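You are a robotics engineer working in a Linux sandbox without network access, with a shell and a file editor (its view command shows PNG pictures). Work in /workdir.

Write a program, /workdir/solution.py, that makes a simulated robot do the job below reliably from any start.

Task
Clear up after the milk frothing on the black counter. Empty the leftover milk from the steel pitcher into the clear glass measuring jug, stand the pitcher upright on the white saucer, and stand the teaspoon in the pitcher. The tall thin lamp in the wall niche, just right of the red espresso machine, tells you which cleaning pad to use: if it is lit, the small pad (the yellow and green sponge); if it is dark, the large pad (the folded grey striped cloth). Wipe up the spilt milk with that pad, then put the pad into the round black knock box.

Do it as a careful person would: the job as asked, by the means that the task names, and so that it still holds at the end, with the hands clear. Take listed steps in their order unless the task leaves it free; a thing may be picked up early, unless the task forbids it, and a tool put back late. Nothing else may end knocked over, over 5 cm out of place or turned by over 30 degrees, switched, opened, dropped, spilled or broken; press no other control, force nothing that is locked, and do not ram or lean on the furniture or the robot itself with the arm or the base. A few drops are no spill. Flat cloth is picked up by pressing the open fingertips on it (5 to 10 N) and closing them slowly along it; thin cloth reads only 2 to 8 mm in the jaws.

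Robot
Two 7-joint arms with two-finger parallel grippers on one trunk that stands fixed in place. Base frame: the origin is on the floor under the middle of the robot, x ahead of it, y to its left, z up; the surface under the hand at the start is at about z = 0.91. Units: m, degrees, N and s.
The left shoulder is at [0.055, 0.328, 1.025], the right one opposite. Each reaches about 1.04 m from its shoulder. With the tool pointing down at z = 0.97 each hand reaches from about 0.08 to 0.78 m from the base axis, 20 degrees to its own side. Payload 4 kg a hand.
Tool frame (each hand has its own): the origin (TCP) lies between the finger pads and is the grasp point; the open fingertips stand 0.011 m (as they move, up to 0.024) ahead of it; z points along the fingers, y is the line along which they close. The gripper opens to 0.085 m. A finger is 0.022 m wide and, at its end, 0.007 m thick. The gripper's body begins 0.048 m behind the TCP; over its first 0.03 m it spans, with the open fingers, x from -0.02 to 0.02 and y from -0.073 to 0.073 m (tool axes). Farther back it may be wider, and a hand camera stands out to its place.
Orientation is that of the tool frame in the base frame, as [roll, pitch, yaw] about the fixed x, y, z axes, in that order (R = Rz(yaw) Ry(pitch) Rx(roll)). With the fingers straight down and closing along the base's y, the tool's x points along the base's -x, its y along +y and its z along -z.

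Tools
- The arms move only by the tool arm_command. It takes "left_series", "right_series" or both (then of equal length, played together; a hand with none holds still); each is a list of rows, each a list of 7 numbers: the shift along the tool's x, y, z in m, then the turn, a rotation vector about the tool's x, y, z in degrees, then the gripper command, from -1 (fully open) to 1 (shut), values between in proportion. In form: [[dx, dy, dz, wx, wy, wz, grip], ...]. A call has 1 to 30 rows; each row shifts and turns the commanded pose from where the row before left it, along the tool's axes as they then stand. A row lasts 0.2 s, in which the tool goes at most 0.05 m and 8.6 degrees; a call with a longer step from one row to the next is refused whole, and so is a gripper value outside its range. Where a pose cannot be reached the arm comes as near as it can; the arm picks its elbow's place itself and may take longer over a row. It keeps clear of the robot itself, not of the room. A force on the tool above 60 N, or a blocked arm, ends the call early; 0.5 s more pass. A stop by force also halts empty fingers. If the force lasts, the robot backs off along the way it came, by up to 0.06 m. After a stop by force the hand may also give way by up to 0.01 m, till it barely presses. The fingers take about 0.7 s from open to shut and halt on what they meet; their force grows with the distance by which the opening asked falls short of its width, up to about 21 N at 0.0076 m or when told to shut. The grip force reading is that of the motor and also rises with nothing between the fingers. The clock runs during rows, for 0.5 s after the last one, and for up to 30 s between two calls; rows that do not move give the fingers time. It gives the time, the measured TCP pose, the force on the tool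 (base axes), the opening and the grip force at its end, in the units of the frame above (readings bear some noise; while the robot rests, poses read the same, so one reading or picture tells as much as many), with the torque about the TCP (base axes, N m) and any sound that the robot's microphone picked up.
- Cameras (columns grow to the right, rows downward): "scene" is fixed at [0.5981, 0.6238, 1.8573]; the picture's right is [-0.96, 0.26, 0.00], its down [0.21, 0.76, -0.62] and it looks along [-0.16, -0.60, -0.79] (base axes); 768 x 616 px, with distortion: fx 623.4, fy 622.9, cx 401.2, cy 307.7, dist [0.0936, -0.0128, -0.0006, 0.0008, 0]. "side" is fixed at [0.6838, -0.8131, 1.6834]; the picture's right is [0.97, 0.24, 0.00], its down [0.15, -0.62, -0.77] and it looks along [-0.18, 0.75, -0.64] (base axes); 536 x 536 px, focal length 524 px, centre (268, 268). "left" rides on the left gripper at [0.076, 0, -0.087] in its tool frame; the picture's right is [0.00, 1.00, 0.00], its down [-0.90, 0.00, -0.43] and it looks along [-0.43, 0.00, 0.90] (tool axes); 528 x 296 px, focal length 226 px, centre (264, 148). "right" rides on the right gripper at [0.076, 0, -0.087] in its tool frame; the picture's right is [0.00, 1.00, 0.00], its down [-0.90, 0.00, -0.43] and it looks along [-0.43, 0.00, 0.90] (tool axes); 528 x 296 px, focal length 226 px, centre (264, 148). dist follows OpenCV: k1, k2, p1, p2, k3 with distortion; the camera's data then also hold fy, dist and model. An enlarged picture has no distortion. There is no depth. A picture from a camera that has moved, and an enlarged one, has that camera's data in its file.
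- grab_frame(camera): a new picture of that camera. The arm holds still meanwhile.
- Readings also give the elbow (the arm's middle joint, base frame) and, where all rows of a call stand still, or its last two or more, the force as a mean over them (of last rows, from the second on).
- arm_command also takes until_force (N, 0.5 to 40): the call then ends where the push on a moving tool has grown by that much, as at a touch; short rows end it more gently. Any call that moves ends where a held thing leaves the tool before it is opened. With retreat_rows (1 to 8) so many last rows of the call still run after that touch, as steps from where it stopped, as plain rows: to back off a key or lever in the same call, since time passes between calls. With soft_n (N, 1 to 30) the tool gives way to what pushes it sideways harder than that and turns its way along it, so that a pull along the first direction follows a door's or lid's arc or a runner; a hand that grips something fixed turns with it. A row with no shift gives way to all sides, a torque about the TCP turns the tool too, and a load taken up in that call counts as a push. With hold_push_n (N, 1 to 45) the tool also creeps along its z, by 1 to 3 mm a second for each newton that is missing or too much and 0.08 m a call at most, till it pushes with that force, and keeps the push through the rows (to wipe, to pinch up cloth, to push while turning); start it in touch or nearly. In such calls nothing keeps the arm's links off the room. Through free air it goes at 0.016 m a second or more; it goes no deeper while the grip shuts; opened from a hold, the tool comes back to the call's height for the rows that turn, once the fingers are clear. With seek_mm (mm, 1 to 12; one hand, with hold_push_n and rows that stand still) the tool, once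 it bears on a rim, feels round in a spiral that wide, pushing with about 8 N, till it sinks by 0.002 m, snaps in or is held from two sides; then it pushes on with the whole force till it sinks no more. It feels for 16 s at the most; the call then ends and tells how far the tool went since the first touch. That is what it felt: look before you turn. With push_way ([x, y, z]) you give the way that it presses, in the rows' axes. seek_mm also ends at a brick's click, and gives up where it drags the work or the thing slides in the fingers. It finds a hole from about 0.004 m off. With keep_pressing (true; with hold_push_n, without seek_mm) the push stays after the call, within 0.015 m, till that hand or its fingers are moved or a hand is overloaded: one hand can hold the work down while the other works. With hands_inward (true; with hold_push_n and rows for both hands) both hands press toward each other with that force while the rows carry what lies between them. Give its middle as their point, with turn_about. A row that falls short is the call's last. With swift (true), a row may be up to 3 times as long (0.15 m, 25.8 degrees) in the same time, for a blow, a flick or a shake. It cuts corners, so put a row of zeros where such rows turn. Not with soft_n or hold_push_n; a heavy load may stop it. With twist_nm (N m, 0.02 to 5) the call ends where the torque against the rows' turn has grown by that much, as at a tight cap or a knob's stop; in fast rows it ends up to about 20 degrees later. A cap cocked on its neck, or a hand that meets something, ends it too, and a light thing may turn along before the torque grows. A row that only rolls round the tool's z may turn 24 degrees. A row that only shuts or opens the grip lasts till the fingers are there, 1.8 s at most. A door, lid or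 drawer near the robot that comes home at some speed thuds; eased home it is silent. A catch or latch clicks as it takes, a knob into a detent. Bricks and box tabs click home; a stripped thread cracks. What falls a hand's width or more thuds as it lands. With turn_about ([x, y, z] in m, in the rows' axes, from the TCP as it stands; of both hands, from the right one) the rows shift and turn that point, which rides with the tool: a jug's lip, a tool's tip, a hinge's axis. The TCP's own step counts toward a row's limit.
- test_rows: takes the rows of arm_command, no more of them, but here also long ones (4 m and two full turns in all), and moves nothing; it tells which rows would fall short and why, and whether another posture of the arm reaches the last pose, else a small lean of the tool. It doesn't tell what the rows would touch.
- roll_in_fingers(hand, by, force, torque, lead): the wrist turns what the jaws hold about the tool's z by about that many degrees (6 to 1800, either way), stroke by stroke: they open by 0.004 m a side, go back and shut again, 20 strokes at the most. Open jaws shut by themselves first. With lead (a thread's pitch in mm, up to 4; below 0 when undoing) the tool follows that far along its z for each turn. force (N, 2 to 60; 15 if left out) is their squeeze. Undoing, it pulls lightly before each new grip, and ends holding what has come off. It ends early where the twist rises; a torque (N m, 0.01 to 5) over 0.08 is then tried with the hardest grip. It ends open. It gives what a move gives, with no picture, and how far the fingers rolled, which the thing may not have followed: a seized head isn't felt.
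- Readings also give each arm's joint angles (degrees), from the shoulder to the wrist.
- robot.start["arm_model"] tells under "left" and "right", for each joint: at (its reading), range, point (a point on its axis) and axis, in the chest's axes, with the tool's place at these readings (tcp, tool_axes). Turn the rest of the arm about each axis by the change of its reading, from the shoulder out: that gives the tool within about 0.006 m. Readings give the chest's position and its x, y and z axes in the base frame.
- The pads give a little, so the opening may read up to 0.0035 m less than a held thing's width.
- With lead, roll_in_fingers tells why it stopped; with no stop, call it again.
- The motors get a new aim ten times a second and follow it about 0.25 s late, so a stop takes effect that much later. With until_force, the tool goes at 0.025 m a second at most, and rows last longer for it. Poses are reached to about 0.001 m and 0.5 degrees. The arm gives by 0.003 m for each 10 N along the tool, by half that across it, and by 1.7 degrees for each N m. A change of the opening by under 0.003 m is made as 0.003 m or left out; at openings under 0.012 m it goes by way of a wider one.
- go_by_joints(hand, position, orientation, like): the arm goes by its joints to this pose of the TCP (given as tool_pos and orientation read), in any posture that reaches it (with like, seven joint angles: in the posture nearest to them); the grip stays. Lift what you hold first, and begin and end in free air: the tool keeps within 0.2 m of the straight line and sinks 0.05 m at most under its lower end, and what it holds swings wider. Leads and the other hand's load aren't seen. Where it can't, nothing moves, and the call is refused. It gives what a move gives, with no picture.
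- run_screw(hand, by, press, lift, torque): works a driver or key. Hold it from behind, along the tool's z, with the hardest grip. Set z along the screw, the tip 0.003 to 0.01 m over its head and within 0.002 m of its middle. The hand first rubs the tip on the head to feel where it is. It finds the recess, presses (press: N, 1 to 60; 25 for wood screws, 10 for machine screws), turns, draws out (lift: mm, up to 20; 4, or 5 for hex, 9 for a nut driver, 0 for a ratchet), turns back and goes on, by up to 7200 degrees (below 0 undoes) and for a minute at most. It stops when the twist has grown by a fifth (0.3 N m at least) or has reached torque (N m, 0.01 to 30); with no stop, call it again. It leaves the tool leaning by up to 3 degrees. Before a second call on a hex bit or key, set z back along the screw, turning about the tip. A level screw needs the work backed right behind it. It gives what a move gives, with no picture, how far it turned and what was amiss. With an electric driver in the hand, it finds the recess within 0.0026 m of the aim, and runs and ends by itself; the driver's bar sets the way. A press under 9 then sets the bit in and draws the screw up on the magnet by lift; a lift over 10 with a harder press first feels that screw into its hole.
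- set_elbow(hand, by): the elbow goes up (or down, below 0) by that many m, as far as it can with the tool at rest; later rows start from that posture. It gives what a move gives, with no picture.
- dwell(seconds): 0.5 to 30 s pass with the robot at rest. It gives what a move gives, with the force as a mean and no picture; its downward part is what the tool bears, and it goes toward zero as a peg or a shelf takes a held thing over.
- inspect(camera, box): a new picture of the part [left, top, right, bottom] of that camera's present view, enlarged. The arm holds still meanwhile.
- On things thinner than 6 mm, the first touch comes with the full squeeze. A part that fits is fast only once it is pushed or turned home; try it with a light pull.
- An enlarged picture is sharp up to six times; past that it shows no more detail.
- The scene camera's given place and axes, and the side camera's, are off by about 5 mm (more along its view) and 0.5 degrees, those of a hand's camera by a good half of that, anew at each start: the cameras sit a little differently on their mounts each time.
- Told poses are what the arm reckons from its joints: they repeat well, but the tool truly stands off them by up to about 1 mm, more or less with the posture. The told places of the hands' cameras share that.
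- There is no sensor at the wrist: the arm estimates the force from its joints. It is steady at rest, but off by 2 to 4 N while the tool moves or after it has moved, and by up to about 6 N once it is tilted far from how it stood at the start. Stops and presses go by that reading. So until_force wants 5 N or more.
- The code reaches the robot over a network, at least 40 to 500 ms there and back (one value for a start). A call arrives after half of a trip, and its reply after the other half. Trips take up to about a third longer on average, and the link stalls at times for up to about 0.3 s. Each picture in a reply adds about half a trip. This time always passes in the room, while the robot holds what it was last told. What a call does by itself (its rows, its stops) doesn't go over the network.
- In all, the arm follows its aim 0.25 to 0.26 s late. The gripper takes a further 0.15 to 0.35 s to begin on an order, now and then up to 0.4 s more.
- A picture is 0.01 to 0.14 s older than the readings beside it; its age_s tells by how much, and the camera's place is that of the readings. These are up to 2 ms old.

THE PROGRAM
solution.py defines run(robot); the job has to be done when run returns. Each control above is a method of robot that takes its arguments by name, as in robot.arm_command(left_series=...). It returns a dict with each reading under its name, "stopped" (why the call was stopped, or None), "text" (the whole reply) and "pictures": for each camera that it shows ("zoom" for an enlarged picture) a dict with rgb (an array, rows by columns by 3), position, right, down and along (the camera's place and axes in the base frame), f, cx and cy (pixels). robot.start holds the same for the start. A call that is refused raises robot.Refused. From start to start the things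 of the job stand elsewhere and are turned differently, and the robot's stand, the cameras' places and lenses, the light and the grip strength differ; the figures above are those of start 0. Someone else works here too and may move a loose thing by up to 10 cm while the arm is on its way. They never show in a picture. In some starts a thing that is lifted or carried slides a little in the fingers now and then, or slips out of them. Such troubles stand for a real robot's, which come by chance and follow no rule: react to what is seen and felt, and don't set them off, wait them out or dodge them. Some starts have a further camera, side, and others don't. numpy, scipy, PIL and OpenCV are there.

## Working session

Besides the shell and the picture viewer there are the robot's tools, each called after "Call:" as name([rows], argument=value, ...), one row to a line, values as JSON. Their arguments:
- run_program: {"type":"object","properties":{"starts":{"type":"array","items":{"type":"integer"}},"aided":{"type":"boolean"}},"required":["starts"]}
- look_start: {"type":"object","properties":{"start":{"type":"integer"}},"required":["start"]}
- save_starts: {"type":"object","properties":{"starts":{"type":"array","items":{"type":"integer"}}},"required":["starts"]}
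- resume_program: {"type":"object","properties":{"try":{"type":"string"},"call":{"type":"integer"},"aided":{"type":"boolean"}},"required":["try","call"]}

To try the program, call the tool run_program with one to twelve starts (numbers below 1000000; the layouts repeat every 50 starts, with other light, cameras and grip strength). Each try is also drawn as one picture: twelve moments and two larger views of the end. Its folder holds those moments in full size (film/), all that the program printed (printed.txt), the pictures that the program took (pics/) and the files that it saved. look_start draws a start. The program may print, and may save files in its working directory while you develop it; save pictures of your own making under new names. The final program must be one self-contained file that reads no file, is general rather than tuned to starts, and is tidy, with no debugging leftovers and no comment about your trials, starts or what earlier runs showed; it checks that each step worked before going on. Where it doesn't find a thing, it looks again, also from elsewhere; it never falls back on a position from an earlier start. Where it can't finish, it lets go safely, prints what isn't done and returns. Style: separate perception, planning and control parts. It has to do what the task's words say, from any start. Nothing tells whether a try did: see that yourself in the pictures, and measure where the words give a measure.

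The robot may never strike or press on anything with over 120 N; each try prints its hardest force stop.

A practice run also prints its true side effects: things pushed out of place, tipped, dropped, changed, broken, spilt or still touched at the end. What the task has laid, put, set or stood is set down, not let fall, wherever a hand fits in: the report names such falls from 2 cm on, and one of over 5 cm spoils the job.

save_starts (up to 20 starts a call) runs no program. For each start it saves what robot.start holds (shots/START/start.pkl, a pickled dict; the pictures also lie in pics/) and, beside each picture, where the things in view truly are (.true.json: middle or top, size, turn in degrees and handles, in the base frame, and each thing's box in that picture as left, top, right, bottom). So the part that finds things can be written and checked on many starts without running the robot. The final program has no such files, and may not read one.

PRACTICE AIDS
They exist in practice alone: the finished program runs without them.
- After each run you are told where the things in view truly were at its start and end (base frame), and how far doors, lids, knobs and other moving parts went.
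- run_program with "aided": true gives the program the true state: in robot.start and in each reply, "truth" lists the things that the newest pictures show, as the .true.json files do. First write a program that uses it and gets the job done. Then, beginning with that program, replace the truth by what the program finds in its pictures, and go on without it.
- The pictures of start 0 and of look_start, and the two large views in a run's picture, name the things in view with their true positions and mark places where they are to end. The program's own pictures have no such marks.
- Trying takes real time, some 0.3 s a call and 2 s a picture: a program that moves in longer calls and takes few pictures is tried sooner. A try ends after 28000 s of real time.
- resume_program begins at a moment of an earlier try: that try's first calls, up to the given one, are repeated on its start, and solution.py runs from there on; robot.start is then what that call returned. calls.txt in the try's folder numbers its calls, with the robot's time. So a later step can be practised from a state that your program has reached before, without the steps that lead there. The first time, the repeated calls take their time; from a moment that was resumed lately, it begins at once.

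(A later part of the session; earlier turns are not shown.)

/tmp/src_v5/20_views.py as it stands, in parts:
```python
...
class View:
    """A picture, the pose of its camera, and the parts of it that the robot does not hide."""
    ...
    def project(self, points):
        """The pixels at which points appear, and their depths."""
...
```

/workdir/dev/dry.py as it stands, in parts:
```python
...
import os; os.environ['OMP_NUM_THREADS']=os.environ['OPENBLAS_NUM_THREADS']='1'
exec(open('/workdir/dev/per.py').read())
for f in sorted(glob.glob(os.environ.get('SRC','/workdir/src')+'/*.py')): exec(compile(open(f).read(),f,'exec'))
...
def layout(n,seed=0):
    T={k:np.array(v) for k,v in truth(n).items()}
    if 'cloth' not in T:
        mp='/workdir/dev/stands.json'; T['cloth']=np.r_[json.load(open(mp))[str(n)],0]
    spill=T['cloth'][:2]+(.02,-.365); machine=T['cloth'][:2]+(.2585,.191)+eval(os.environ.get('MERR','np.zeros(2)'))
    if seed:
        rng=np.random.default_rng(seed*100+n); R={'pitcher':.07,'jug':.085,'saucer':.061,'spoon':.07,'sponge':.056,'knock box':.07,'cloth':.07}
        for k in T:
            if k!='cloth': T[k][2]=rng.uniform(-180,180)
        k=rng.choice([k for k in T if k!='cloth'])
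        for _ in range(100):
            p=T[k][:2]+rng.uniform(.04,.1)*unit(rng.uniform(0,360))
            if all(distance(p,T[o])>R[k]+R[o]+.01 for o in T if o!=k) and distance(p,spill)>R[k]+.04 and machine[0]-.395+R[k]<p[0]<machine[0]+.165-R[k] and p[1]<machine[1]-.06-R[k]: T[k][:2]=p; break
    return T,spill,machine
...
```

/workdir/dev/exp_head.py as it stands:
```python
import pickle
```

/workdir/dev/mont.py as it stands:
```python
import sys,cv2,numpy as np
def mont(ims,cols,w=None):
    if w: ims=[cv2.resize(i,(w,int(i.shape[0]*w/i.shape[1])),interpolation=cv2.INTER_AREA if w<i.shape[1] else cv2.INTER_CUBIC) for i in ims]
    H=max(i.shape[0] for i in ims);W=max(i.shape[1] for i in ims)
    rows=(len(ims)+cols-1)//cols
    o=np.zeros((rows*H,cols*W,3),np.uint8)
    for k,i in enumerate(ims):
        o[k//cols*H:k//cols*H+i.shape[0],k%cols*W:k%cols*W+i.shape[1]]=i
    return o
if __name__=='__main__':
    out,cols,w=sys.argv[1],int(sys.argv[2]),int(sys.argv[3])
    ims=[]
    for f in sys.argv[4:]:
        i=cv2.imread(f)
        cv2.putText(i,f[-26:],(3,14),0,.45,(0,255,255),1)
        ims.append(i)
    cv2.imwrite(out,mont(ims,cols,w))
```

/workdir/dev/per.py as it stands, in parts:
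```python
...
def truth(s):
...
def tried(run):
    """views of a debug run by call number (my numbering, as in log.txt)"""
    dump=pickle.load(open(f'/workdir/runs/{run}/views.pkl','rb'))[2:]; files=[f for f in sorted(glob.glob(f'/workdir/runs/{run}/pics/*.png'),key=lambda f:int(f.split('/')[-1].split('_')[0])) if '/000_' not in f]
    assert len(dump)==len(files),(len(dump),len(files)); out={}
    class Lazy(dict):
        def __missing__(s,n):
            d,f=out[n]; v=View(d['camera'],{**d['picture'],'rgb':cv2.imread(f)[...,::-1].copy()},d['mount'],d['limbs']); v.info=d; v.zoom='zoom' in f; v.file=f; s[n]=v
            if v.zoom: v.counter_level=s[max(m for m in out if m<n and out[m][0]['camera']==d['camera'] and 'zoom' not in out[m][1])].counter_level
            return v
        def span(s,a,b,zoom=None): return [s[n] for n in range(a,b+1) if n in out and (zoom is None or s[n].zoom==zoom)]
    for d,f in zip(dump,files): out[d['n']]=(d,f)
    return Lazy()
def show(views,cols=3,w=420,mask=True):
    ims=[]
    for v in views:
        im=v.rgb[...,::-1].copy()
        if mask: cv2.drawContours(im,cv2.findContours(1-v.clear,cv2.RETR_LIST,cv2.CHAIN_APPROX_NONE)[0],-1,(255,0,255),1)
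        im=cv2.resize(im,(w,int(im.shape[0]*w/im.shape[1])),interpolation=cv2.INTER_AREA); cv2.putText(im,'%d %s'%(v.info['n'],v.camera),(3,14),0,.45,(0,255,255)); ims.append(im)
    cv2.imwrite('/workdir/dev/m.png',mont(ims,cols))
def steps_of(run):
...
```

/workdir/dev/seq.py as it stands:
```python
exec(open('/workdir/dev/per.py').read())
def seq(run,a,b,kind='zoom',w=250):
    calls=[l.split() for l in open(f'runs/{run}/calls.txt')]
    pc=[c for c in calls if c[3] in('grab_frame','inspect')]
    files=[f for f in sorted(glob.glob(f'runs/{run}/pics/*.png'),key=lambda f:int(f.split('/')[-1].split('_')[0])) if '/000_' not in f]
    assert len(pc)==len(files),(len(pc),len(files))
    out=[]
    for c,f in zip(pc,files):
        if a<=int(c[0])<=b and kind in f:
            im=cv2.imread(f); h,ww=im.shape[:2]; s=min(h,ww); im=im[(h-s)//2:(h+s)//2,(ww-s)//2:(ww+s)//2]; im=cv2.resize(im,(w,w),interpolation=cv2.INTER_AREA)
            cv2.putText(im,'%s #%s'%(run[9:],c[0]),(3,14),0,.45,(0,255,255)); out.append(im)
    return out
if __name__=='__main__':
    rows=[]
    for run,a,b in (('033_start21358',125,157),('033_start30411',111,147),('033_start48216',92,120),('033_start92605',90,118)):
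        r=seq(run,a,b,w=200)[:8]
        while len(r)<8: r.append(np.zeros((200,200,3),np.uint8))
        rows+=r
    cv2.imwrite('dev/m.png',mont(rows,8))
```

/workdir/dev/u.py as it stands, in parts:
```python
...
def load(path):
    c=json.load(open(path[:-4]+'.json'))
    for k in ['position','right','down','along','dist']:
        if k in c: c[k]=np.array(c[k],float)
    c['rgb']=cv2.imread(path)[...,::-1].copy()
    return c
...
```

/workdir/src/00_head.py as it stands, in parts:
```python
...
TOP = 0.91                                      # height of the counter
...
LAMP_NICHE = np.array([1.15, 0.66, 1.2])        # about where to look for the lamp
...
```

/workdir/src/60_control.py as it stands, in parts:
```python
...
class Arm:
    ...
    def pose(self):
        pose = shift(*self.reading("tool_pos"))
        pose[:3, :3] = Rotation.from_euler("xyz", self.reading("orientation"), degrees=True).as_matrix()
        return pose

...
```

Call:
run_program(starts=[730827,848274,666094,544119,176265,548526,48670,414399,644002,299950,39254,187193])

```text
start 730827: the program ran to its end; ended at 284 s after 227 calls; force stops 0; side effects: none; picture: runs/042_start730827/film.png
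truly, at the start (base frame, m): milk pitcher middle [0.491, -0.381, 0.958], turned 8.0 degrees; measuring jug middle [0.782, -0.044, 0.966], turned -180.0 degrees; saucer middle [0.691, -0.245, 0.919], turned 91.0 degrees; teaspoon middle [0.556, -0.154, 0.917], turned -56.0 degrees; sponge middle [0.429, 0.27, 0.926]; knock box middle [0.67, 0.254, 0.97], turned -128.0 degrees; bar cloth middle [0.479, 0.481, 0.913], its own corners [[0.427, 0.525, 0.911], [0.425, 0.519, 0.913], [0.426, 0.518, 0.914], [0.429, 0.522, 0.917]], 28% lying open
truly, at the end (base frame, m): milk pitcher middle [0.677, -0.252, 0.972], turned 15.0 degrees; measuring jug middle [0.782, -0.044, 0.966], turned -180.0 degrees; saucer middle [0.691, -0.245, 0.919], turned 91.0 degrees; teaspoon middle [0.696, -0.231, 0.994], turned -102.0 degrees; sponge middle [0.686, 0.271, 0.963]; knock box middle [0.669, 0.253, 0.97], turned -127.0 degrees; bar cloth middle [0.479, 0.481, 0.913], its own corners [[0.427, 0.525, 0.911], [0.425, 0.519, 0.913], [0.426, 0.518, 0.914], [0.429, 0.522, 0.917]], 28% lying open; wall television button middle [0.807, -0.499, 1.431], slid to -0.0 (shut 0.0, open 0.002); right steam knob middle [0.711, 0.688, 1.346], turned to -0.0 degrees (shut 0.0, open 120.0)
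truly, parts that move: right steam knob turns from 0 (shut) to 120 (open) degrees: -0 at the start, -0 to -0 on the way, -0 at the end; wall television button slides from 0 (shut) to 2 (open) mm: -0 at the start, -0 to -0 on the way, -0 at the end; right steam arm turns from 0 (shut) to 100 (open) degrees: 0 at the start, 0 to 0 on the way, 0 at the end
All done.

start 848274: the program ran to its end; ended at 388 s after 249 calls; force stops 0; side effects: none; picture: runs/042_start848274/film.png
truly, at the start (base frame, m): milk pitcher middle [0.328, -0.295, 0.958], turned 94.0 degrees; measuring jug middle [0.661, -0.087, 0.966], turned -79.0 degrees; saucer middle [0.749, -0.262, 0.919], turned 15.0 degrees; teaspoon middle [0.365, -0.128, 0.917], turned 118.0 degrees; sponge middle [0.661, 0.081, 0.926]; knock box middle [0.678, 0.28, 0.97], turned -159.0 degrees
truly, at the end (base frame, m): milk pitcher middle [0.746, -0.277, 0.972], turned 72.0 degrees; measuring jug middle [0.661, -0.087, 0.966], turned -79.0 degrees; saucer middle [0.749, -0.261, 0.919], turned 15.0 degrees; teaspoon middle [0.764, -0.267, 0.993], turned 156.0 degrees; sponge middle [0.701, 0.288, 0.963]; knock box middle [0.678, 0.28, 0.97], turned -159.0 degrees; right steam arm middle [0.714, 0.583, 1.205], turned to 0.0 degrees (shut 0.0, open 100.0); wall television button middle [0.757, -0.549, 1.431], slid to -0.0 (shut 0.0, open 0.002); bar cloth middle [0.429, 0.431, 0.913], its own corners [[0.377, 0.475, 0.911], [0.375, 0.469, 0.913], [0.376, 0.468, 0.914], [0.379, 0.472, 0.917]], 28% lying open
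truly, parts that move: right steam arm turns from 0 (shut) to 100 (open) degrees: 0 at the start, 0 to 0 on the way, 0 at the end; wall television button slides from 0 (shut) to 2 (open) mm: -0 at the start, -0 to -0 on the way, -0 at the end
All done.

start 666094: the program ran to its end; ended at 368 s after 251 calls; force stops 0; side effects: none; picture: runs/042_start666094/film.png
truly, at the start (base frame, m): milk pitcher middle [0.445, -0.472, 0.958], turned 60.0 degrees; measuring jug middle [0.709, -0.023, 0.966], turned 139.0 degrees; saucer middle [0.644, -0.461, 0.919], turned 28.0 degrees; teaspoon middle [0.389, -0.131, 0.917], turned 55.0 degrees; sponge middle [0.438, 0.18, 0.926]; knock box middle [0.74, 0.32, 0.97], turned -125.0 degrees; bar cloth middle [0.479, 0.381, 0.913], its own corners [[0.427, 0.425, 0.911], [0.425, 0.419, 0.913], [0.426, 0.418, 0.914], [0.429, 0.422, 0.917]], 28% lying open; right steam arm middle [0.764, 0.533, 1.205], turned to 0.0 degrees (shut 0.0, open 100.0)
truly, at the end (base frame, m): milk pitcher middle [0.63, -0.465, 0.972], turned 13.0 degrees; measuring jug middle [0.709, -0.023, 0.966], turned 139.0 degrees; saucer middle [0.644, -0.461, 0.919], turned 29.0 degrees; teaspoon middle [0.646, -0.473, 0.992], turned 96.0 degrees; sponge middle [0.753, 0.341, 0.963]; knock box middle [0.74, 0.32, 0.97], turned -125.0 degrees; right steam knob middle [0.711, 0.588, 1.346], turned to -0.0 degrees (shut 0.0, open 120.0); right steam arm middle [0.764, 0.533, 1.205], turned to 0.0 degrees (shut 0.0, open 100.0); bar cloth middle [0.479, 0.381, 0.913], its own corners [[0.427, 0.425, 0.911], [0.425, 0.419, 0.913], [0.426, 0.418, 0.914], [0.429, 0.422, 0.917]], 28% lying open
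truly, parts that move: right steam arm turns from 0 (shut) to 100 (open) degrees: 0 at the start, 0 to 0 on the way, 0 at the end; right steam knob turns from 0 (shut) to 120 (open) degrees: -0 at the start, -0 to -0 on the way, -0 at the end; wall television button slides from 0 (shut) to 2 (open) mm: -0 at the start, -0 to -0 on the way, -0 at the end
All done.

start 544119: the program ran to its end; ended at 325 s after 230 calls; force stops 0; side effects: none; picture: runs/042_start544119/film.png
truly, at the start (base frame, m): milk pitcher middle [0.422, -0.454, 0.958], turned 9.0 degrees; measuring jug middle [0.669, -0.168, 0.966], turned 55.0 degrees; saucer middle [0.795, -0.349, 0.919], turned 88.0 degrees; teaspoon middle [0.388, -0.188, 0.917], turned -125.0 degrees; sponge middle [0.359, -0.022, 0.926]; knock box middle [0.683, 0.132, 0.97], turned 176.0 degrees; bar cloth middle [0.429, 0.431, 0.913], its own corners [[0.377, 0.475, 0.911], [0.375, 0.469, 0.913], [0.376, 0.468, 0.914], [0.379, 0.472, 0.917]], 28% lying open; right steam arm middle [0.714, 0.583, 1.205], turned to 0.0 degrees (shut 0.0, open 100.0)
truly, at the end (base frame, m): milk pitcher middle [0.787, -0.361, 0.972], turned 45.0 degrees; measuring jug middle [0.669, -0.168, 0.966], turned 55.0 degrees; saucer middle [0.795, -0.348, 0.919], turned 86.0 degrees; teaspoon middle [0.812, -0.345, 0.993], turned -160.0 degrees; sponge middle [0.708, 0.131, 0.963]; knock box middle [0.683, 0.132, 0.97], turned 176.0 degrees; right steam arm middle [0.714, 0.583, 1.205], turned to 0.0 degrees (shut 0.0, open 100.0); bar cloth middle [0.429, 0.431, 0.913], its own corners [[0.377, 0.475, 0.911], [0.375, 0.469, 0.913], [0.376, 0.468, 0.914], [0.379, 0.472, 0.917]], 28% lying open
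truly, parts that move: right steam arm turns from 0 (shut) to 100 (open) degrees: 0 at the start, 0 to 0 on the way, 0 at the end
All done.

start 176265: the program ran to its end; ended at 337 s after 230 calls; force stops 0; side effects: none; picture: runs/042_start176265/film.png
truly, at the start (base frame, m): milk pitcher middle [0.583, -0.442, 0.958], turned 90.0 degrees; measuring jug middle [0.537, -0.083, 0.966], turned 13.0 degrees; saucer middle [0.726, -0.474, 0.919], turned 145.0 degrees; teaspoon middle [0.386, -0.328, 0.917], turned -176.0 degrees; sponge middle [0.319, 0.24, 0.926]; knock box middle [0.669, 0.096, 0.97], turned -92.0 degrees; bar cloth middle [0.429, 0.431, 0.913], its own corners [[0.377, 0.475, 0.911], [0.375, 0.469, 0.913], [0.376, 0.468, 0.914], [0.379, 0.472, 0.917]], 28% lying open; right steam arm middle [0.714, 0.583, 1.205], turned to 0.0 degrees (shut 0.0, open 100.0); tamper middle [0.904, 0.333, 0.958], turned -90.0 degrees
truly, at the end (base frame, m): milk pitcher middle [0.71, -0.478, 0.972], turned 14.0 degrees; measuring jug middle [0.537, -0.083, 0.966], turned 13.0 degrees; saucer middle [0.726, -0.474, 0.919], turned 145.0 degrees; teaspoon middle [0.741, -0.466, 0.995], turned -158.0 degrees; sponge middle [0.666, 0.072, 0.963]; knock box middle [0.669, 0.096, 0.97], turned -92.0 degrees; right steam arm middle [0.714, 0.583, 1.205], turned to 0.0 degrees (shut 0.0, open 100.0); wall television button middle [0.757, -0.549, 1.431], slid to -0.0 (shut 0.0, open 0.002); bar cloth middle [0.429, 0.431, 0.913], its own corners [[0.377, 0.475, 0.911], [0.375, 0.469, 0.913], [0.376, 0.468, 0.914], [0.379, 0.472, 0.917]], 28% lying open
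truly, parts that move: right steam arm turns from 0 (shut) to 100 (open) degrees: 0 at the start, 0 to 0 on the way, 0 at the end; wall television button slides from 0 (shut) to 2 (open) mm: -0 at the start, -0 to -0 on the way, -0 at the end
All done.

start 548526: the program ran to its end; ended at 378 s after 273 calls; force stops 0; side effects: none; picture: runs/042_start548526/film.png
truly, at the start (base frame, m): milk pitcher middle [0.446, -0.365, 0.958], turned 149.0 degrees; measuring jug middle [0.722, -0.199, 0.966], turned 129.0 degrees; saucer middle [0.619, -0.464, 0.919], turned -44.0 degrees; teaspoon middle [0.469, -0.125, 0.917], turned -64.0 degrees; sponge middle [0.669, 0.086, 0.926]; knock box middle [0.613, 0.407, 0.97], turned -104.0 degrees; bar cloth middle [0.429, 0.381, 0.913], its own corners [[0.377, 0.425, 0.911], [0.375, 0.419, 0.913], [0.376, 0.418, 0.914], [0.379, 0.422, 0.917]], 28% lying open; right steam arm middle [0.714, 0.533, 1.205], turned to 0.0 degrees (shut 0.0, open 100.0); right steam knob middle [0.661, 0.588, 1.346], turned to -0.0 degrees (shut 0.0, open 120.0); tamper middle [0.904, 0.283, 0.958], turned -90.0 degrees
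truly, at the end (base frame, m): milk pitcher middle [0.605, -0.467, 0.972], turned 12.0 degrees; measuring jug middle [0.722, -0.199, 0.966], turned 129.0 degrees; saucer middle [0.619, -0.464, 0.919], turned -44.0 degrees; teaspoon middle [0.636, -0.463, 0.994], turned -178.0 degrees; sponge middle [0.617, 0.432, 0.963]; knock box middle [0.613, 0.407, 0.97], turned -104.0 degrees; right steam knob middle [0.661, 0.588, 1.346], turned to -0.0 degrees (shut 0.0, open 120.0); right steam arm middle [0.714, 0.533, 1.205], turned to 0.0 degrees (shut 0.0, open 100.0); bar cloth middle [0.429, 0.381, 0.913], its own corners [[0.377, 0.425, 0.911], [0.375, 0.419, 0.913], [0.376, 0.418, 0.914], [0.379, 0.422, 0.917]], 28% lying open; wall television button middle [0.757, -0.599, 1.431], slid to -0.0 (shut 0.0, open 0.002)
truly, parts that move: right steam arm turns from 0 (shut) to 100 (open) degrees: 0 at the start, 0 to 0 on the way, 0 at the end; right steam knob turns from 0 (shut) to 120 (open) degrees: -0 at the start, -0 to -0 on the way, -0 at the end; wall television button slides from 0 (shut) to 2 (open) mm: -0 at the start, -0 to -0 on the way, -0 at the end
stand_spoon: stopped in row 6 (right hand): the held thing left the tool; the commanded pose is now the measured one
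All done.

start 48670: the program ran to its end; ended at 368 s after 237 calls; force stops 0; side effects: none; picture: runs/042_start48670/film.png
truly, at the start (base frame, m): milk pitcher middle [0.381, -0.431, 0.958], turned 130.0 degrees; measuring jug middle [0.541, -0.144, 0.966], turned 90.0 degrees; saucer middle [0.784, -0.475, 0.919], turned -69.0 degrees; teaspoon middle [0.47, -0.29, 0.917], turned 155.0 degrees; sponge middle [0.323, 0.181, 0.926]; knock box middle [0.773, 0.375, 0.97], turned -172.0 degrees; bar cloth middle [0.429, 0.381, 0.913], its own corners [[0.377, 0.425, 0.911], [0.375, 0.419, 0.913], [0.376, 0.418, 0.914], [0.379, 0.422, 0.917]], 28% lying open; right steam arm middle [0.714, 0.533, 1.205], turned to 0.0 degrees (shut 0.0, open 100.0); right steam knob middle [0.661, 0.588, 1.346], turned to -0.0 degrees (shut 0.0, open 120.0)
truly, at the end (base frame, m): milk pitcher middle [0.783, -0.488, 0.972], turned 72.0 degrees; measuring jug middle [0.541, -0.144, 0.966], turned 90.0 degrees; saucer middle [0.784, -0.474, 0.919], turned -71.0 degrees; teaspoon middle [0.797, -0.487, 0.994], turned 113.0 degrees; sponge middle [0.798, 0.381, 0.963]; knock box middle [0.773, 0.375, 0.97], turned -172.0 degrees; right steam knob middle [0.661, 0.588, 1.346], turned to -0.0 degrees (shut 0.0, open 120.0); right steam arm middle [0.714, 0.533, 1.205], turned to 0.0 degrees (shut 0.0, open 100.0); bar cloth middle [0.429, 0.381, 0.913], its own corners [[0.377, 0.425, 0.911], [0.375, 0.419, 0.913], [0.376, 0.418, 0.914], [0.379, 0.422, 0.917]], 28% lying open; wall television button middle [0.757, -0.599, 1.431], slid to -0.0 (shut 0.0, open 0.002)
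truly, parts that move: right steam arm turns from 0 (shut) to 100 (open) degrees: 0 at the start, 0 to 0 on the way, 0 at the end; right steam knob turns from 0 (shut) to 120 (open) degrees: -0 at the start, -0 to -0 on the way, -0 at the end; wall television button slides from 0 (shut) to 2 (open) mm: -0 at the start, -0 to -0 on the way, -0 at the end
empty_pitcher: the right arm took another posture
All done.

start 414399: the program ran to its end; ended at 402 s after 236 calls; force stops 0; side effects: none; picture: runs/042_start414399/film.png
truly, at the start (base frame, m): milk pitcher middle [0.587, -0.104, 0.958], turned 139.0 degrees; measuring jug middle [0.638, 0.084, 0.966], turned -97.0 degrees; saucer middle [0.645, -0.516, 0.919], turned 141.0 degrees; teaspoon middle [0.386, -0.129, 0.917], turned 21.0 degrees; sponge middle [0.508, 0.264, 0.926]; knock box middle [0.736, 0.293, 0.97], turned 150.0 degrees
truly, at the end (base frame, m): milk pitcher middle [0.632, -0.524, 0.972], turned 16.0 degrees; measuring jug middle [0.638, 0.084, 0.966], turned -97.0 degrees; saucer middle [0.645, -0.516, 0.919], turned 141.0 degrees; teaspoon middle [0.66, -0.515, 0.993], turned -157.0 degrees; sponge middle [0.76, 0.281, 0.963]; knock box middle [0.736, 0.293, 0.97], turned 150.0 degrees; right steam knob middle [0.661, 0.638, 1.346], turned to -0.0 degrees (shut 0.0, open 120.0); right steam arm middle [0.714, 0.583, 1.205], turned to 0.0 degrees (shut 0.0, open 100.0); wall television button middle [0.757, -0.549, 1.431], slid to -0.0 (shut 0.0, open 0.002); bar cloth middle [0.429, 0.431, 0.913], its own corners [[0.377, 0.475, 0.911], [0.375, 0.469, 0.913], [0.376, 0.468, 0.914], [0.379, 0.472, 0.917]], 28% lying open
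truly, parts that move: right steam arm turns from 0 (shut) to 100 (open) degrees: 0 at the start, 0 to 0 on the way, 0 at the end; right steam knob turns from 0 (shut) to 120 (open) degrees: -0 at the start, -0 to -0 on the way, -0 at the end; wall television button slides from 0 (shut) to 2 (open) mm: -0 at the start, -0 to -0 on the way, -0 at the end
All done.

start 644002: the program ran to its end; ended at 383 s after 235 calls; force stops 0; side effects: none; picture: runs/042_start644002/film.png
truly, at the start (base frame, m): milk pitcher middle [0.314, -0.103, 0.958], turned -149.0 degrees; measuring jug middle [0.57, -0.087, 0.966], turned 0.0 degrees; saucer middle [0.628, -0.397, 0.919], turned 125.0 degrees; teaspoon middle [0.337, -0.384, 0.917], turned -148.0 degrees; sponge middle [0.508, 0.122, 0.926]; knock box middle [0.648, 0.287, 0.97], turned -178.0 degrees; bar cloth middle [0.379, 0.431, 0.913], its own corners [[0.327, 0.475, 0.911], [0.325, 0.469, 0.913], [0.326, 0.468, 0.914], [0.329, 0.472, 0.917]], 28% lying open; right steam arm middle [0.664, 0.583, 1.205], turned to 0.0 degrees (shut 0.0, open 100.0); right steam knob middle [0.611, 0.638, 1.346], turned to -0.0 degrees (shut 0.0, open 120.0)
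truly, at the end (base frame, m): milk pitcher middle [0.616, -0.403, 0.972], turned 27.0 degrees; measuring jug middle [0.57, -0.087, 0.966], turned 0.0 degrees; saucer middle [0.628, -0.397, 0.919], turned 124.0 degrees; teaspoon middle [0.643, -0.385, 0.995], turned -144.0 degrees; sponge middle [0.673, 0.29, 0.963]; knock box middle [0.648, 0.287, 0.97], turned -178.0 degrees; right steam knob middle [0.611, 0.638, 1.346], turned to -0.0 degrees (shut 0.0, open 120.0); right steam arm middle [0.664, 0.583, 1.205], turned to 0.0 degrees (shut 0.0, open 100.0); wall television button middle [0.707, -0.549, 1.431], slid to -0.0 (shut 0.0, open 0.002); bar cloth middle [0.379, 0.431, 0.913], its own corners [[0.327, 0.475, 0.911], [0.325, 0.469, 0.913], [0.326, 0.468, 0.914], [0.329, 0.472, 0.917]], 28% lying open
truly, parts that move: right steam arm turns from 0 (shut) to 100 (open) degrees: 0 at the start, 0 to 0 on the way, 0 at the end; right steam knob turns from 0 (shut) to 120 (open) degrees: -0 at the start, -0 to -0 on the way, -0 at the end; wall television button slides from 0 (shut) to 2 (open) mm: -0 at the start, -0 to -0 on the way, -0 at the end
All done.

start 299950: the program ran to its end; ended at 506 s after 275 calls; force stops 0; side effects: none; picture: runs/042_start299950/film.png
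truly, at the start (base frame, m): milk pitcher middle [0.562, -0.339, 0.958], turned 111.0 degrees; measuring jug middle [0.663, -0.036, 0.966], turned -159.0 degrees; saucer middle [0.719, -0.305, 0.919], turned 79.0 degrees; teaspoon middle [0.394, -0.049, 0.917], turned -13.0 degrees; sponge middle [0.404, 0.218, 0.926]; knock box middle [0.739, 0.255, 0.97], turned 113.0 degrees; bar cloth middle [0.479, 0.481, 0.913], its own corners [[0.427, 0.525, 0.911], [0.425, 0.519, 0.913], [0.426, 0.518, 0.914], [0.429, 0.522, 0.917]], 28% lying open
truly, at the end (base frame, m): milk pitcher middle [0.706, -0.313, 0.972], turned 16.0 degrees; measuring jug middle [0.663, -0.036, 0.966], turned -159.0 degrees; saucer middle [0.719, -0.305, 0.919], turned 79.0 degrees; teaspoon middle [0.733, -0.299, 0.993], turned -138.0 degrees; sponge middle [0.745, 0.229, 0.963]; knock box middle [0.739, 0.255, 0.97], turned 113.0 degrees; bar cloth middle [0.479, 0.481, 0.913], its own corners [[0.427, 0.525, 0.911], [0.425, 0.519, 0.913], [0.426, 0.518, 0.914], [0.429, 0.522, 0.917]], 28% lying open; wall television button middle [0.807, -0.499, 1.431], slid to -0.0 (shut 0.0, open 0.002)
truly, parts that move: wall television button slides from 0 (shut) to 2 (open) mm: -0 at the start, -0 to -0 on the way, -0 at the end; right steam knob turns from 0 (shut) to 120 (open) degrees: -0 at the start, -0 to -0 on the way, -0 at the end; right steam arm turns from 0 (shut) to 100 (open) degrees: 0 at the start, 0 to 0 on the way, 0 at the end
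empty_pitcher: the pitcher is not in the fingers
All done.

start 39254: the program ran to its end; ended at 383 s after 236 calls; force stops 0; side effects: none; picture: runs/042_start39254/film.png
truly, at the start (base frame, m): milk pitcher middle [0.61, -0.021, 0.958], turned -82.0 degrees; measuring jug middle [0.796, -0.004, 0.966], turned 7.0 degrees; saucer middle [0.79, -0.36, 0.919], turned 102.0 degrees; teaspoon middle [0.399, -0.235, 0.917], turned -177.0 degrees; sponge middle [0.59, 0.218, 0.926]; knock box middle [0.757, 0.281, 0.97], turned -77.0 degrees
truly, at the end (base frame, m): milk pitcher middle [0.799, -0.35, 0.972], turned -134.0 degrees; measuring jug middle [0.796, -0.004, 0.966], turned 7.0 degrees; saucer middle [0.789, -0.36, 0.919], turned 103.0 degrees; teaspoon middle [0.797, -0.371, 0.992], turned 139.0 degrees; sponge middle [0.757, 0.308, 0.963]; knock box middle [0.757, 0.281, 0.97], turned -77.0 degrees; right steam knob middle [0.711, 0.638, 1.346], turned to -0.0 degrees (shut 0.0, open 120.0); bar cloth middle [0.479, 0.431, 0.913], its own corners [[0.427, 0.475, 0.911], [0.425, 0.469, 0.913], [0.426, 0.468, 0.914], [0.429, 0.472, 0.917]], 28% lying open; right steam arm middle [0.764, 0.583, 1.205], turned to 0.0 degrees (shut 0.0, open 100.0)
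truly, parts that move: right steam arm turns from 0 (shut) to 100 (open) degrees: 0 at the start, 0 to 0 on the way, 0 at the end; right steam knob turns from 0 (shut) to 120 (open) degrees: -0 at the start, -0 to -0 on the way, -0 at the end; wall television button slides from 0 (shut) to 2 (open) mm: -0 at the start, -0 to -0 on the way, -0 at the end
All done.

start 187193: the program ran to its end; ended at 293 s after 235 calls; force stops 0; side effects: none; picture: runs/042_start187193/film.png
truly, at the start (base frame, m): milk pitcher middle [0.499, -0.031, 0.958], turned 69.0 degrees; measuring jug middle [0.695, -0.032, 0.966], turned 152.0 degrees; saucer middle [0.723, -0.455, 0.919], turned 121.0 degrees; teaspoon middle [0.355, -0.312, 0.917], turned -147.0 degrees; sponge middle [0.583, 0.42, 0.926]; knock box middle [0.681, 0.25, 0.97], turned -60.0 degrees
truly, at the end (base frame, m): milk pitcher middle [0.707, -0.457, 0.972], turned 1.0 degrees; measuring jug middle [0.695, -0.032, 0.966], turned 152.0 degrees; saucer middle [0.723, -0.455, 0.919], turned 120.0 degrees; teaspoon middle [0.734, -0.443, 0.994], turned -134.0 degrees; sponge middle [0.692, 0.228, 0.963]; knock box middle [0.681, 0.25, 0.97], turned -60.0 degrees; wall television button middle [0.757, -0.499, 1.431], slid to -0.0 (shut 0.0, open 0.002); right steam knob middle [0.661, 0.688, 1.346], turned to -0.0 degrees (shut 0.0, open 120.0); right steam arm middle [0.714, 0.633, 1.205], turned to 0.0 degrees (shut 0.0, open 100.0); bar cloth middle [0.429, 0.481, 0.913], its own corners [[0.377, 0.525, 0.911], [0.375, 0.519, 0.913], [0.376, 0.518, 0.914], [0.379, 0.522, 0.917]], 28% lying open
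truly, parts that move: right steam arm turns from 0 (shut) to 100 (open) degrees: 0 at the start, 0 to 0 on the way, 0 at the end; right steam knob turns from 0 (shut) to 120 (open) degrees: -0 at the start, -0 to -0 on the way, -0 at the end; wall television button slides from 0 (shut) to 2 (open) mm: -0 at the start, -0 to -0 on the way, -0 at the end
All done.
```

```bash
cd /workdir && cat > dev/final_check.py <<'EOF'
"""python3 dev/final_check.py TRY : crops of the program's own last close-ups; places from /tmp/end.json"""
exec(open('/workdir/dev/per.py').read())
TRY=sys.argv[1]; S=json.load(open('/workdir/dev/stands.json')); W=150
def crop(v,p,r):
    px,d=v.project(p); h=v.focal[0]*r/d; k=W/2/h
    return cv2.warpAffine(v.rgb[...,::-1].copy(),np.array([[k,0,W/2-px[0]*k],[0,k,W/2-px[1]*k]]),(W,W),flags=cv2.INTER_CUBIC)
MOVED=eval(sys.argv[2]) if len(sys.argv)>2 else {}
cells=[]
for run in sorted(glob.glob(f'runs/{TRY}_start*')):
    s=int(run.split('start')[1]); T={**truth(s%50),**MOVED.get(s,{})}; cl=np.array(S[str(s%50)]); Z=[]; Wd=[]
    for f in sorted(glob.glob(f'{run}/pics/*.png'),key=lambda f:int(f.split('/')[-1].split('_')[0])):
        j=json.load(open(f[:-4]+'.json')); j['rgb']=cv2.imread(f)[...,::-1].copy(); v=View('z',j,np.eye(4),[np.array([[0,0,-5,.01],[0,0,-5.01,.01]])]); v.file=f
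        (Z if 'zoom' in f else Wd).append(v)
    def aimed(p): return [v for v in Z if np.linalg.norm((v.project(p)[0]-v.size/2)/v.size)<.14]
    steep=lambda v,p:(v.pose[2,3]-p[2])/np.linalg.norm(v.pose[:3,3]-p)
    def best(p,r,n):
        A=aimed(p)[-n:]
        return crop(max(A,key=lambda v:steep(v,p)),p,r) if A else np.zeros((W,W,3),np.uint8)
    last=[v for v in Wd if 'scene' in v.file][-1]
    row=[crop(Z[0],LAMP_NICHE,.22),crop(last,np.r_[T['jug'][:2],TOP+.04],.1),best(np.r_[T['saucer'][:2],TOP+.09],.09,3),best(np.r_[cl+(.02,-.362),TOP],.08,2),best(np.r_[T['knock box'][:2],TOP+.1],.09,3)]
    cv2.putText(row[0],str(s),(3,20),0,.6,(255,255,0),2); cells+=row
cv2.imwrite('dev/m.png',mont(cells,10))
EOF
python3 dev/final_check.py 042
```

```text
(no output)
```

View /workdir/dev/m.png

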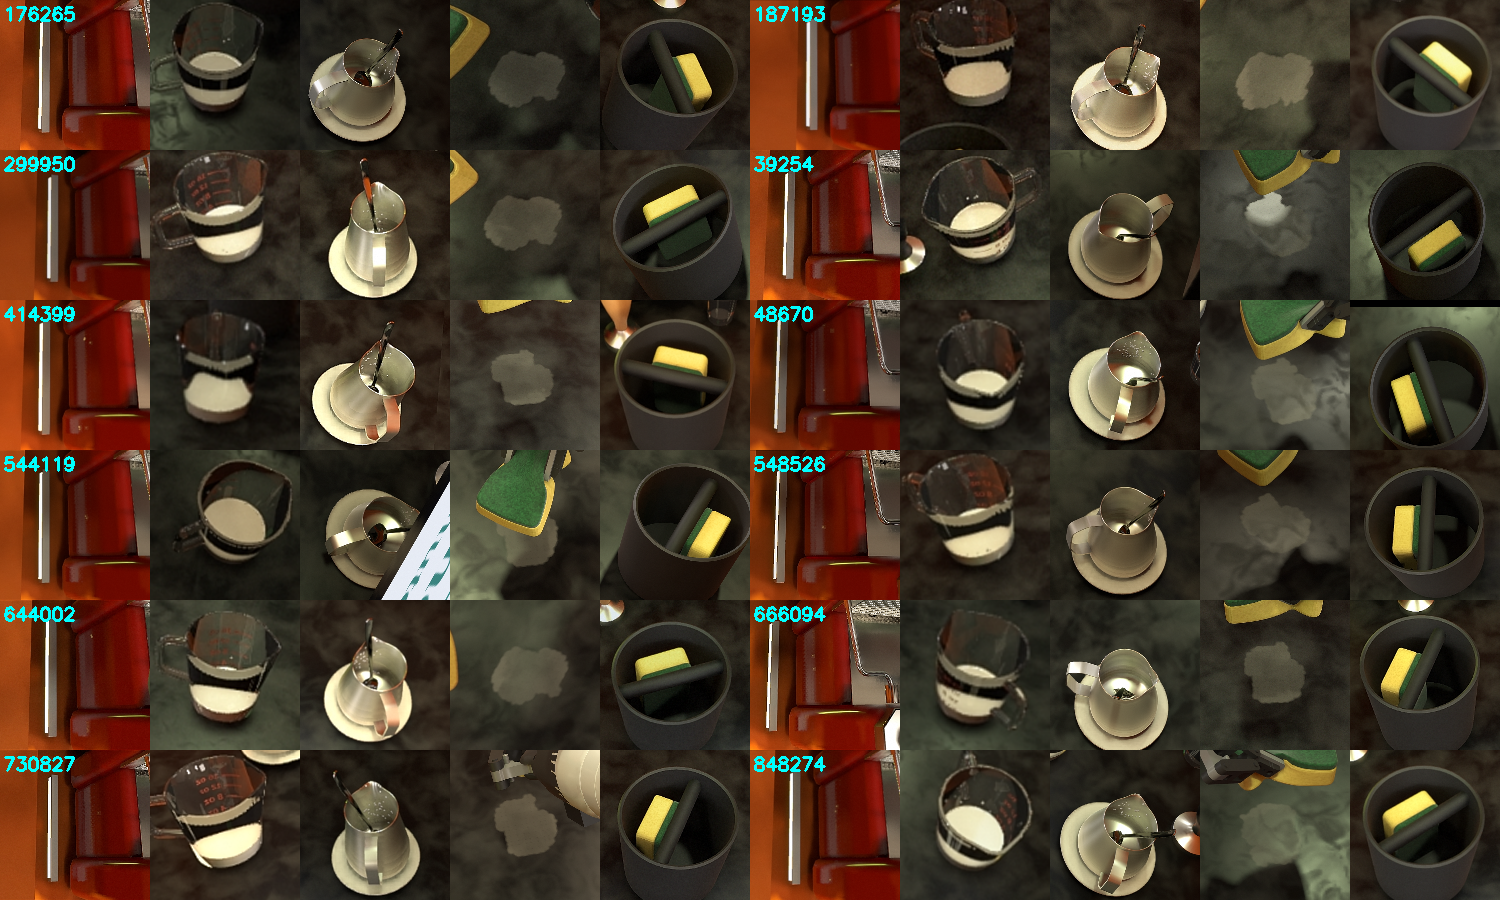

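```bash
cd /workdir; cat > /tmp/q.py <<'EOF'
exec(open('/workdir/dev/per.py').read())
S=json.load(open('/workdir/dev/stands.json')); W=160
def crop(v,p,r):
    px,d=v.project(p); h=v.focal[0]*r/d; k=W/2/h
    return cv2.warpAffine(v.rgb[...,::-1].copy(),np.array([[k,0,W/2-px[0]*k],[0,k,W/2-px[1]*k]]),(W,W),flags=cv2.INTER_CUBIC)
cells=[]
for s in (39254,176265,644002,848274):
    run=f'runs/042_start{s}'; p=np.r_[np.array(S[str(s%50)])+(.02,-.362),TOP]; V=[]
    for f in sorted(glob.glob(f'{run}/pics/*.png'),key=lambda f:int(f.split('/')[-1].split('_')[0])):
        j=json.load(open(f[:-4]+'.json')); j['rgb']=cv2.imread(f)[...,::-1].copy(); v=View('z',j,np.eye(4),[np.array([[0,0,-5,.01],[0,0,-5.01,.01]])]); v.file=f; V.append(v)
    Z=[v for v in V if 'zoom' in v.file and np.linalg.norm((v.project(p)[0]-v.size/2)/v.size)<.14][-3:]
    sc=[v for v in V if 'scene' in v.file]
    row=[sc[1]]+Z+[[v for v in V if k in v.file][-1] for k in ('scene','side','left','right') if any(k in v.file for v in V)]
    r=[]
    for v in row:
        c=crop(v,p,.07); cv2.putText(c,'%d %s'%(s,v.file.split('/')[-1][:-4]),(2,12),0,.38,(0,255,255)); r.append(c)
    while len(r)<8: r.append(np.zeros((W,W,3),np.uint8))
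    cells+=r
cv2.imwrite('dev/m.png',mont(cells,8))
EOF
python3 /tmp/q.py
```

```text
(no output)
```

View /workdir/dev/m.png

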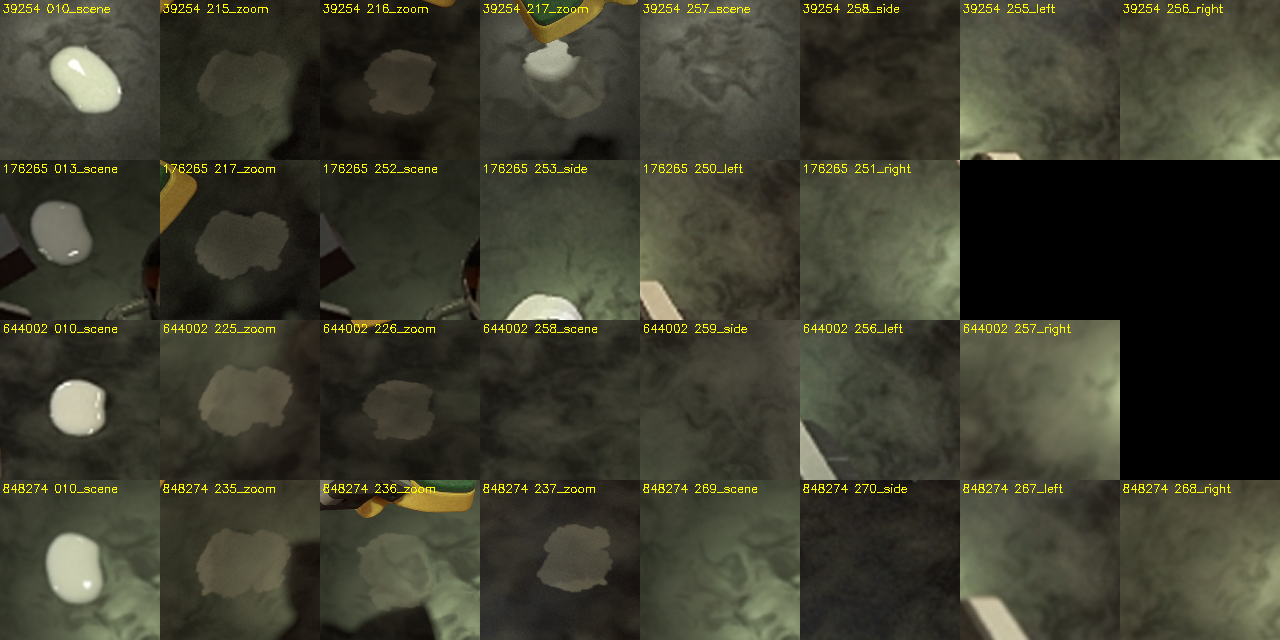

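```bash
cd /workdir && for s in 299950 548526 48670; do echo == $s; awk '{print $1,$2,$4}' runs/042_start$s/calls.txt | awk '{k=$3; if(k!=p){printf "%s%s@%s:%s", (NR>1?" ":""),$1,$2,substr(k,1,3)}; p=k} END{print ""}' | cut -c1-900; done; cat > /tmp/q2.py <<'EOF'
__name__='x'
exec(open('/workdir/dev/seq.py').read())
rows=[]
for run,a,b in (('042_start299950',17,75),('042_start548526',100,165)):
    r=seq(run,a,b,w=150)
    print(len(r)); r=r[:20]
    while len(r)%10: r.append(np.zeros((150,150,3),np.uint8))
    rows+=r
cv2.imwrite('dev/m.png',mont(rows,10))
EOF
python3 /tmp/q2.py
```

```text
== 299950
1@5.4:go_ 3@11.2:gra 4@11.9:ins 5@17.2:go_ 9@30.3:gra 21@53.7:ins 24@62.0:go_ 26@66.9:gra 30@72.1:ins 32@75.7:arm 34@79.1:gra 38@84.3:ins 40@87.5:arm 45@106.9:go_ 47@114.0:arm 48@114.4:gra 56@124.4:ins 59@132.4:go_ 61@137.4:gra 65@142.4:ins 67@146.5:arm 69@150.0:gra 73@155.6:ins 75@158.7:arm 79@168.7:go_ 82@174.7:gra 86@180.2:ins 88@185.3:arm 89@185.7:gra 93@191.1:ins 95@198.9:arm 97@207.5:dwe 98@211.9:arm 100@216.4:gra 104@219.1:ins 107@223.2:go_ 109@226.3:gra 113@231.5:ins 116@238.3:arm 118@241.4:gra 122@245.8:ins 124@249.1:arm 126@255.5:go_ 128@262.1:arm 129@262.5:gra 133@268.2:ins 136@270.2:gra 140@276.2:ins 143@285.6:go_ 144@286.1:gra 148@292.4:ins 151@297.3:arm 153@299.7:gra 157@305.9:ins 160@310.2:arm 166@325.4:go_ 168@329.1:gra 172@333.8:ins 175@337.8:arm 177@345.0:gra 181@349.8:ins 183@353.8:arm 185@361.6:go_ 186@364.3:arm 187@364.8:gra 191@369.5:ins 194@372.2:gra 198@377.6:ins 
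== 548526
1@4.5:go_ 4@11.7:gra 5@11.8:ins 6@16.7:go_ 10@29.0:gra 18@45.9:go_ 19@46.0:gra 23@49.2:ins 26@52.2:arm 28@56.8:gra 32@60.3:ins 34@62.4:arm 38@70.9:go_ 44@82.8:gra 48@86.2:ins 50@90.1:arm 51@90.2:gra 55@93.6:ins 57@100.4:arm 59@108.3:dwe 60@112.3:arm 62@116.2:gra 66@116.7:ins 68@120.0:go_ 70@123.2:gra 74@126.0:ins 76@131.1:arm 78@133.2:gra 82@135.9:ins 84@138.0:arm 86@144.3:go_ 89@153.9:arm 90@154.0:gra 94@156.9:ins 97@157.4:gra 101@160.7:ins 104@167.8:go_ 105@167.9:gra 109@172.2:ins 112@175.4:arm 114@177.1:gra 118@180.8:ins 121@183.3:arm 128@197.8:go_ 129@199.9:arm 130@200.0:gra 138@207.9:ins 141@215.6:go_ 142@215.7:gra 146@220.0:ins 149@223.4:arm 151@225.1:gra 155@229.5:ins 158@232.4:arm 164@244.9:go_ 166@248.2:gra 170@250.9:ins 172@253.2:arm 175@260.6:gra 179@263.5:ins 181@266.0:arm 183@271.4:go_ 184@273.4:arm 185@273.5:gra 189@276.0:ins 192@277.1:gra 196@280.4:ins 199@282.1:gra 203@29
== 48670
1@5.2:go_ 3@10.6:gra 4@10.9:ins 5@16.1:go_ 9@28.5:gra 17@48.5:go_ 18@48.7:gra 22@53.0:ins 25@56.3:arm 27@61.1:gra 31@65.5:ins 33@68.0:arm 37@79.3:go_ 39@81.4:gra 43@88.3:go_ 47@97.4:gra 51@101.5:ins 54@106.2:arm 55@106.5:gra 59@110.3:ins 61@117.5:arm 63@125.8:dwe 64@129.9:arm 66@134.1:gra 70@135.5:ins 73@139.8:go_ 75@143.5:gra 79@147.3:ins 81@153.0:arm 83@155.8:gra 87@159.6:ins 89@162.3:arm 91@169.5:go_ 93@175.6:arm 94@175.8:gra 98@179.6:ins 101@180.8:gra 105@184.9:ins 108@191.3:go_ 109@191.5:gra 113@196.3:ins 116@200.6:arm 118@202.6:gra 122@207.2:ins 125@210.6:arm 131@223.6:go_ 133@227.1:gra 137@230.4:ins 139@233.0:arm 141@240.0:gra 145@243.6:ins 146@246.7:arm 148@254.5:go_ 149@256.8:arm 150@257.0:gra 154@260.0:ins 157@261.6:gra 161@265.6:ins 162@267.1:gra 166@273.8:go_ 167@274.0:gra 171@277.6:ins 174@280.8:arm 175@281.0:gra 179@284.5:ins 182@287.1:arm 186@295.2:gra 190@301.6:go_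 192@31
14
18
```

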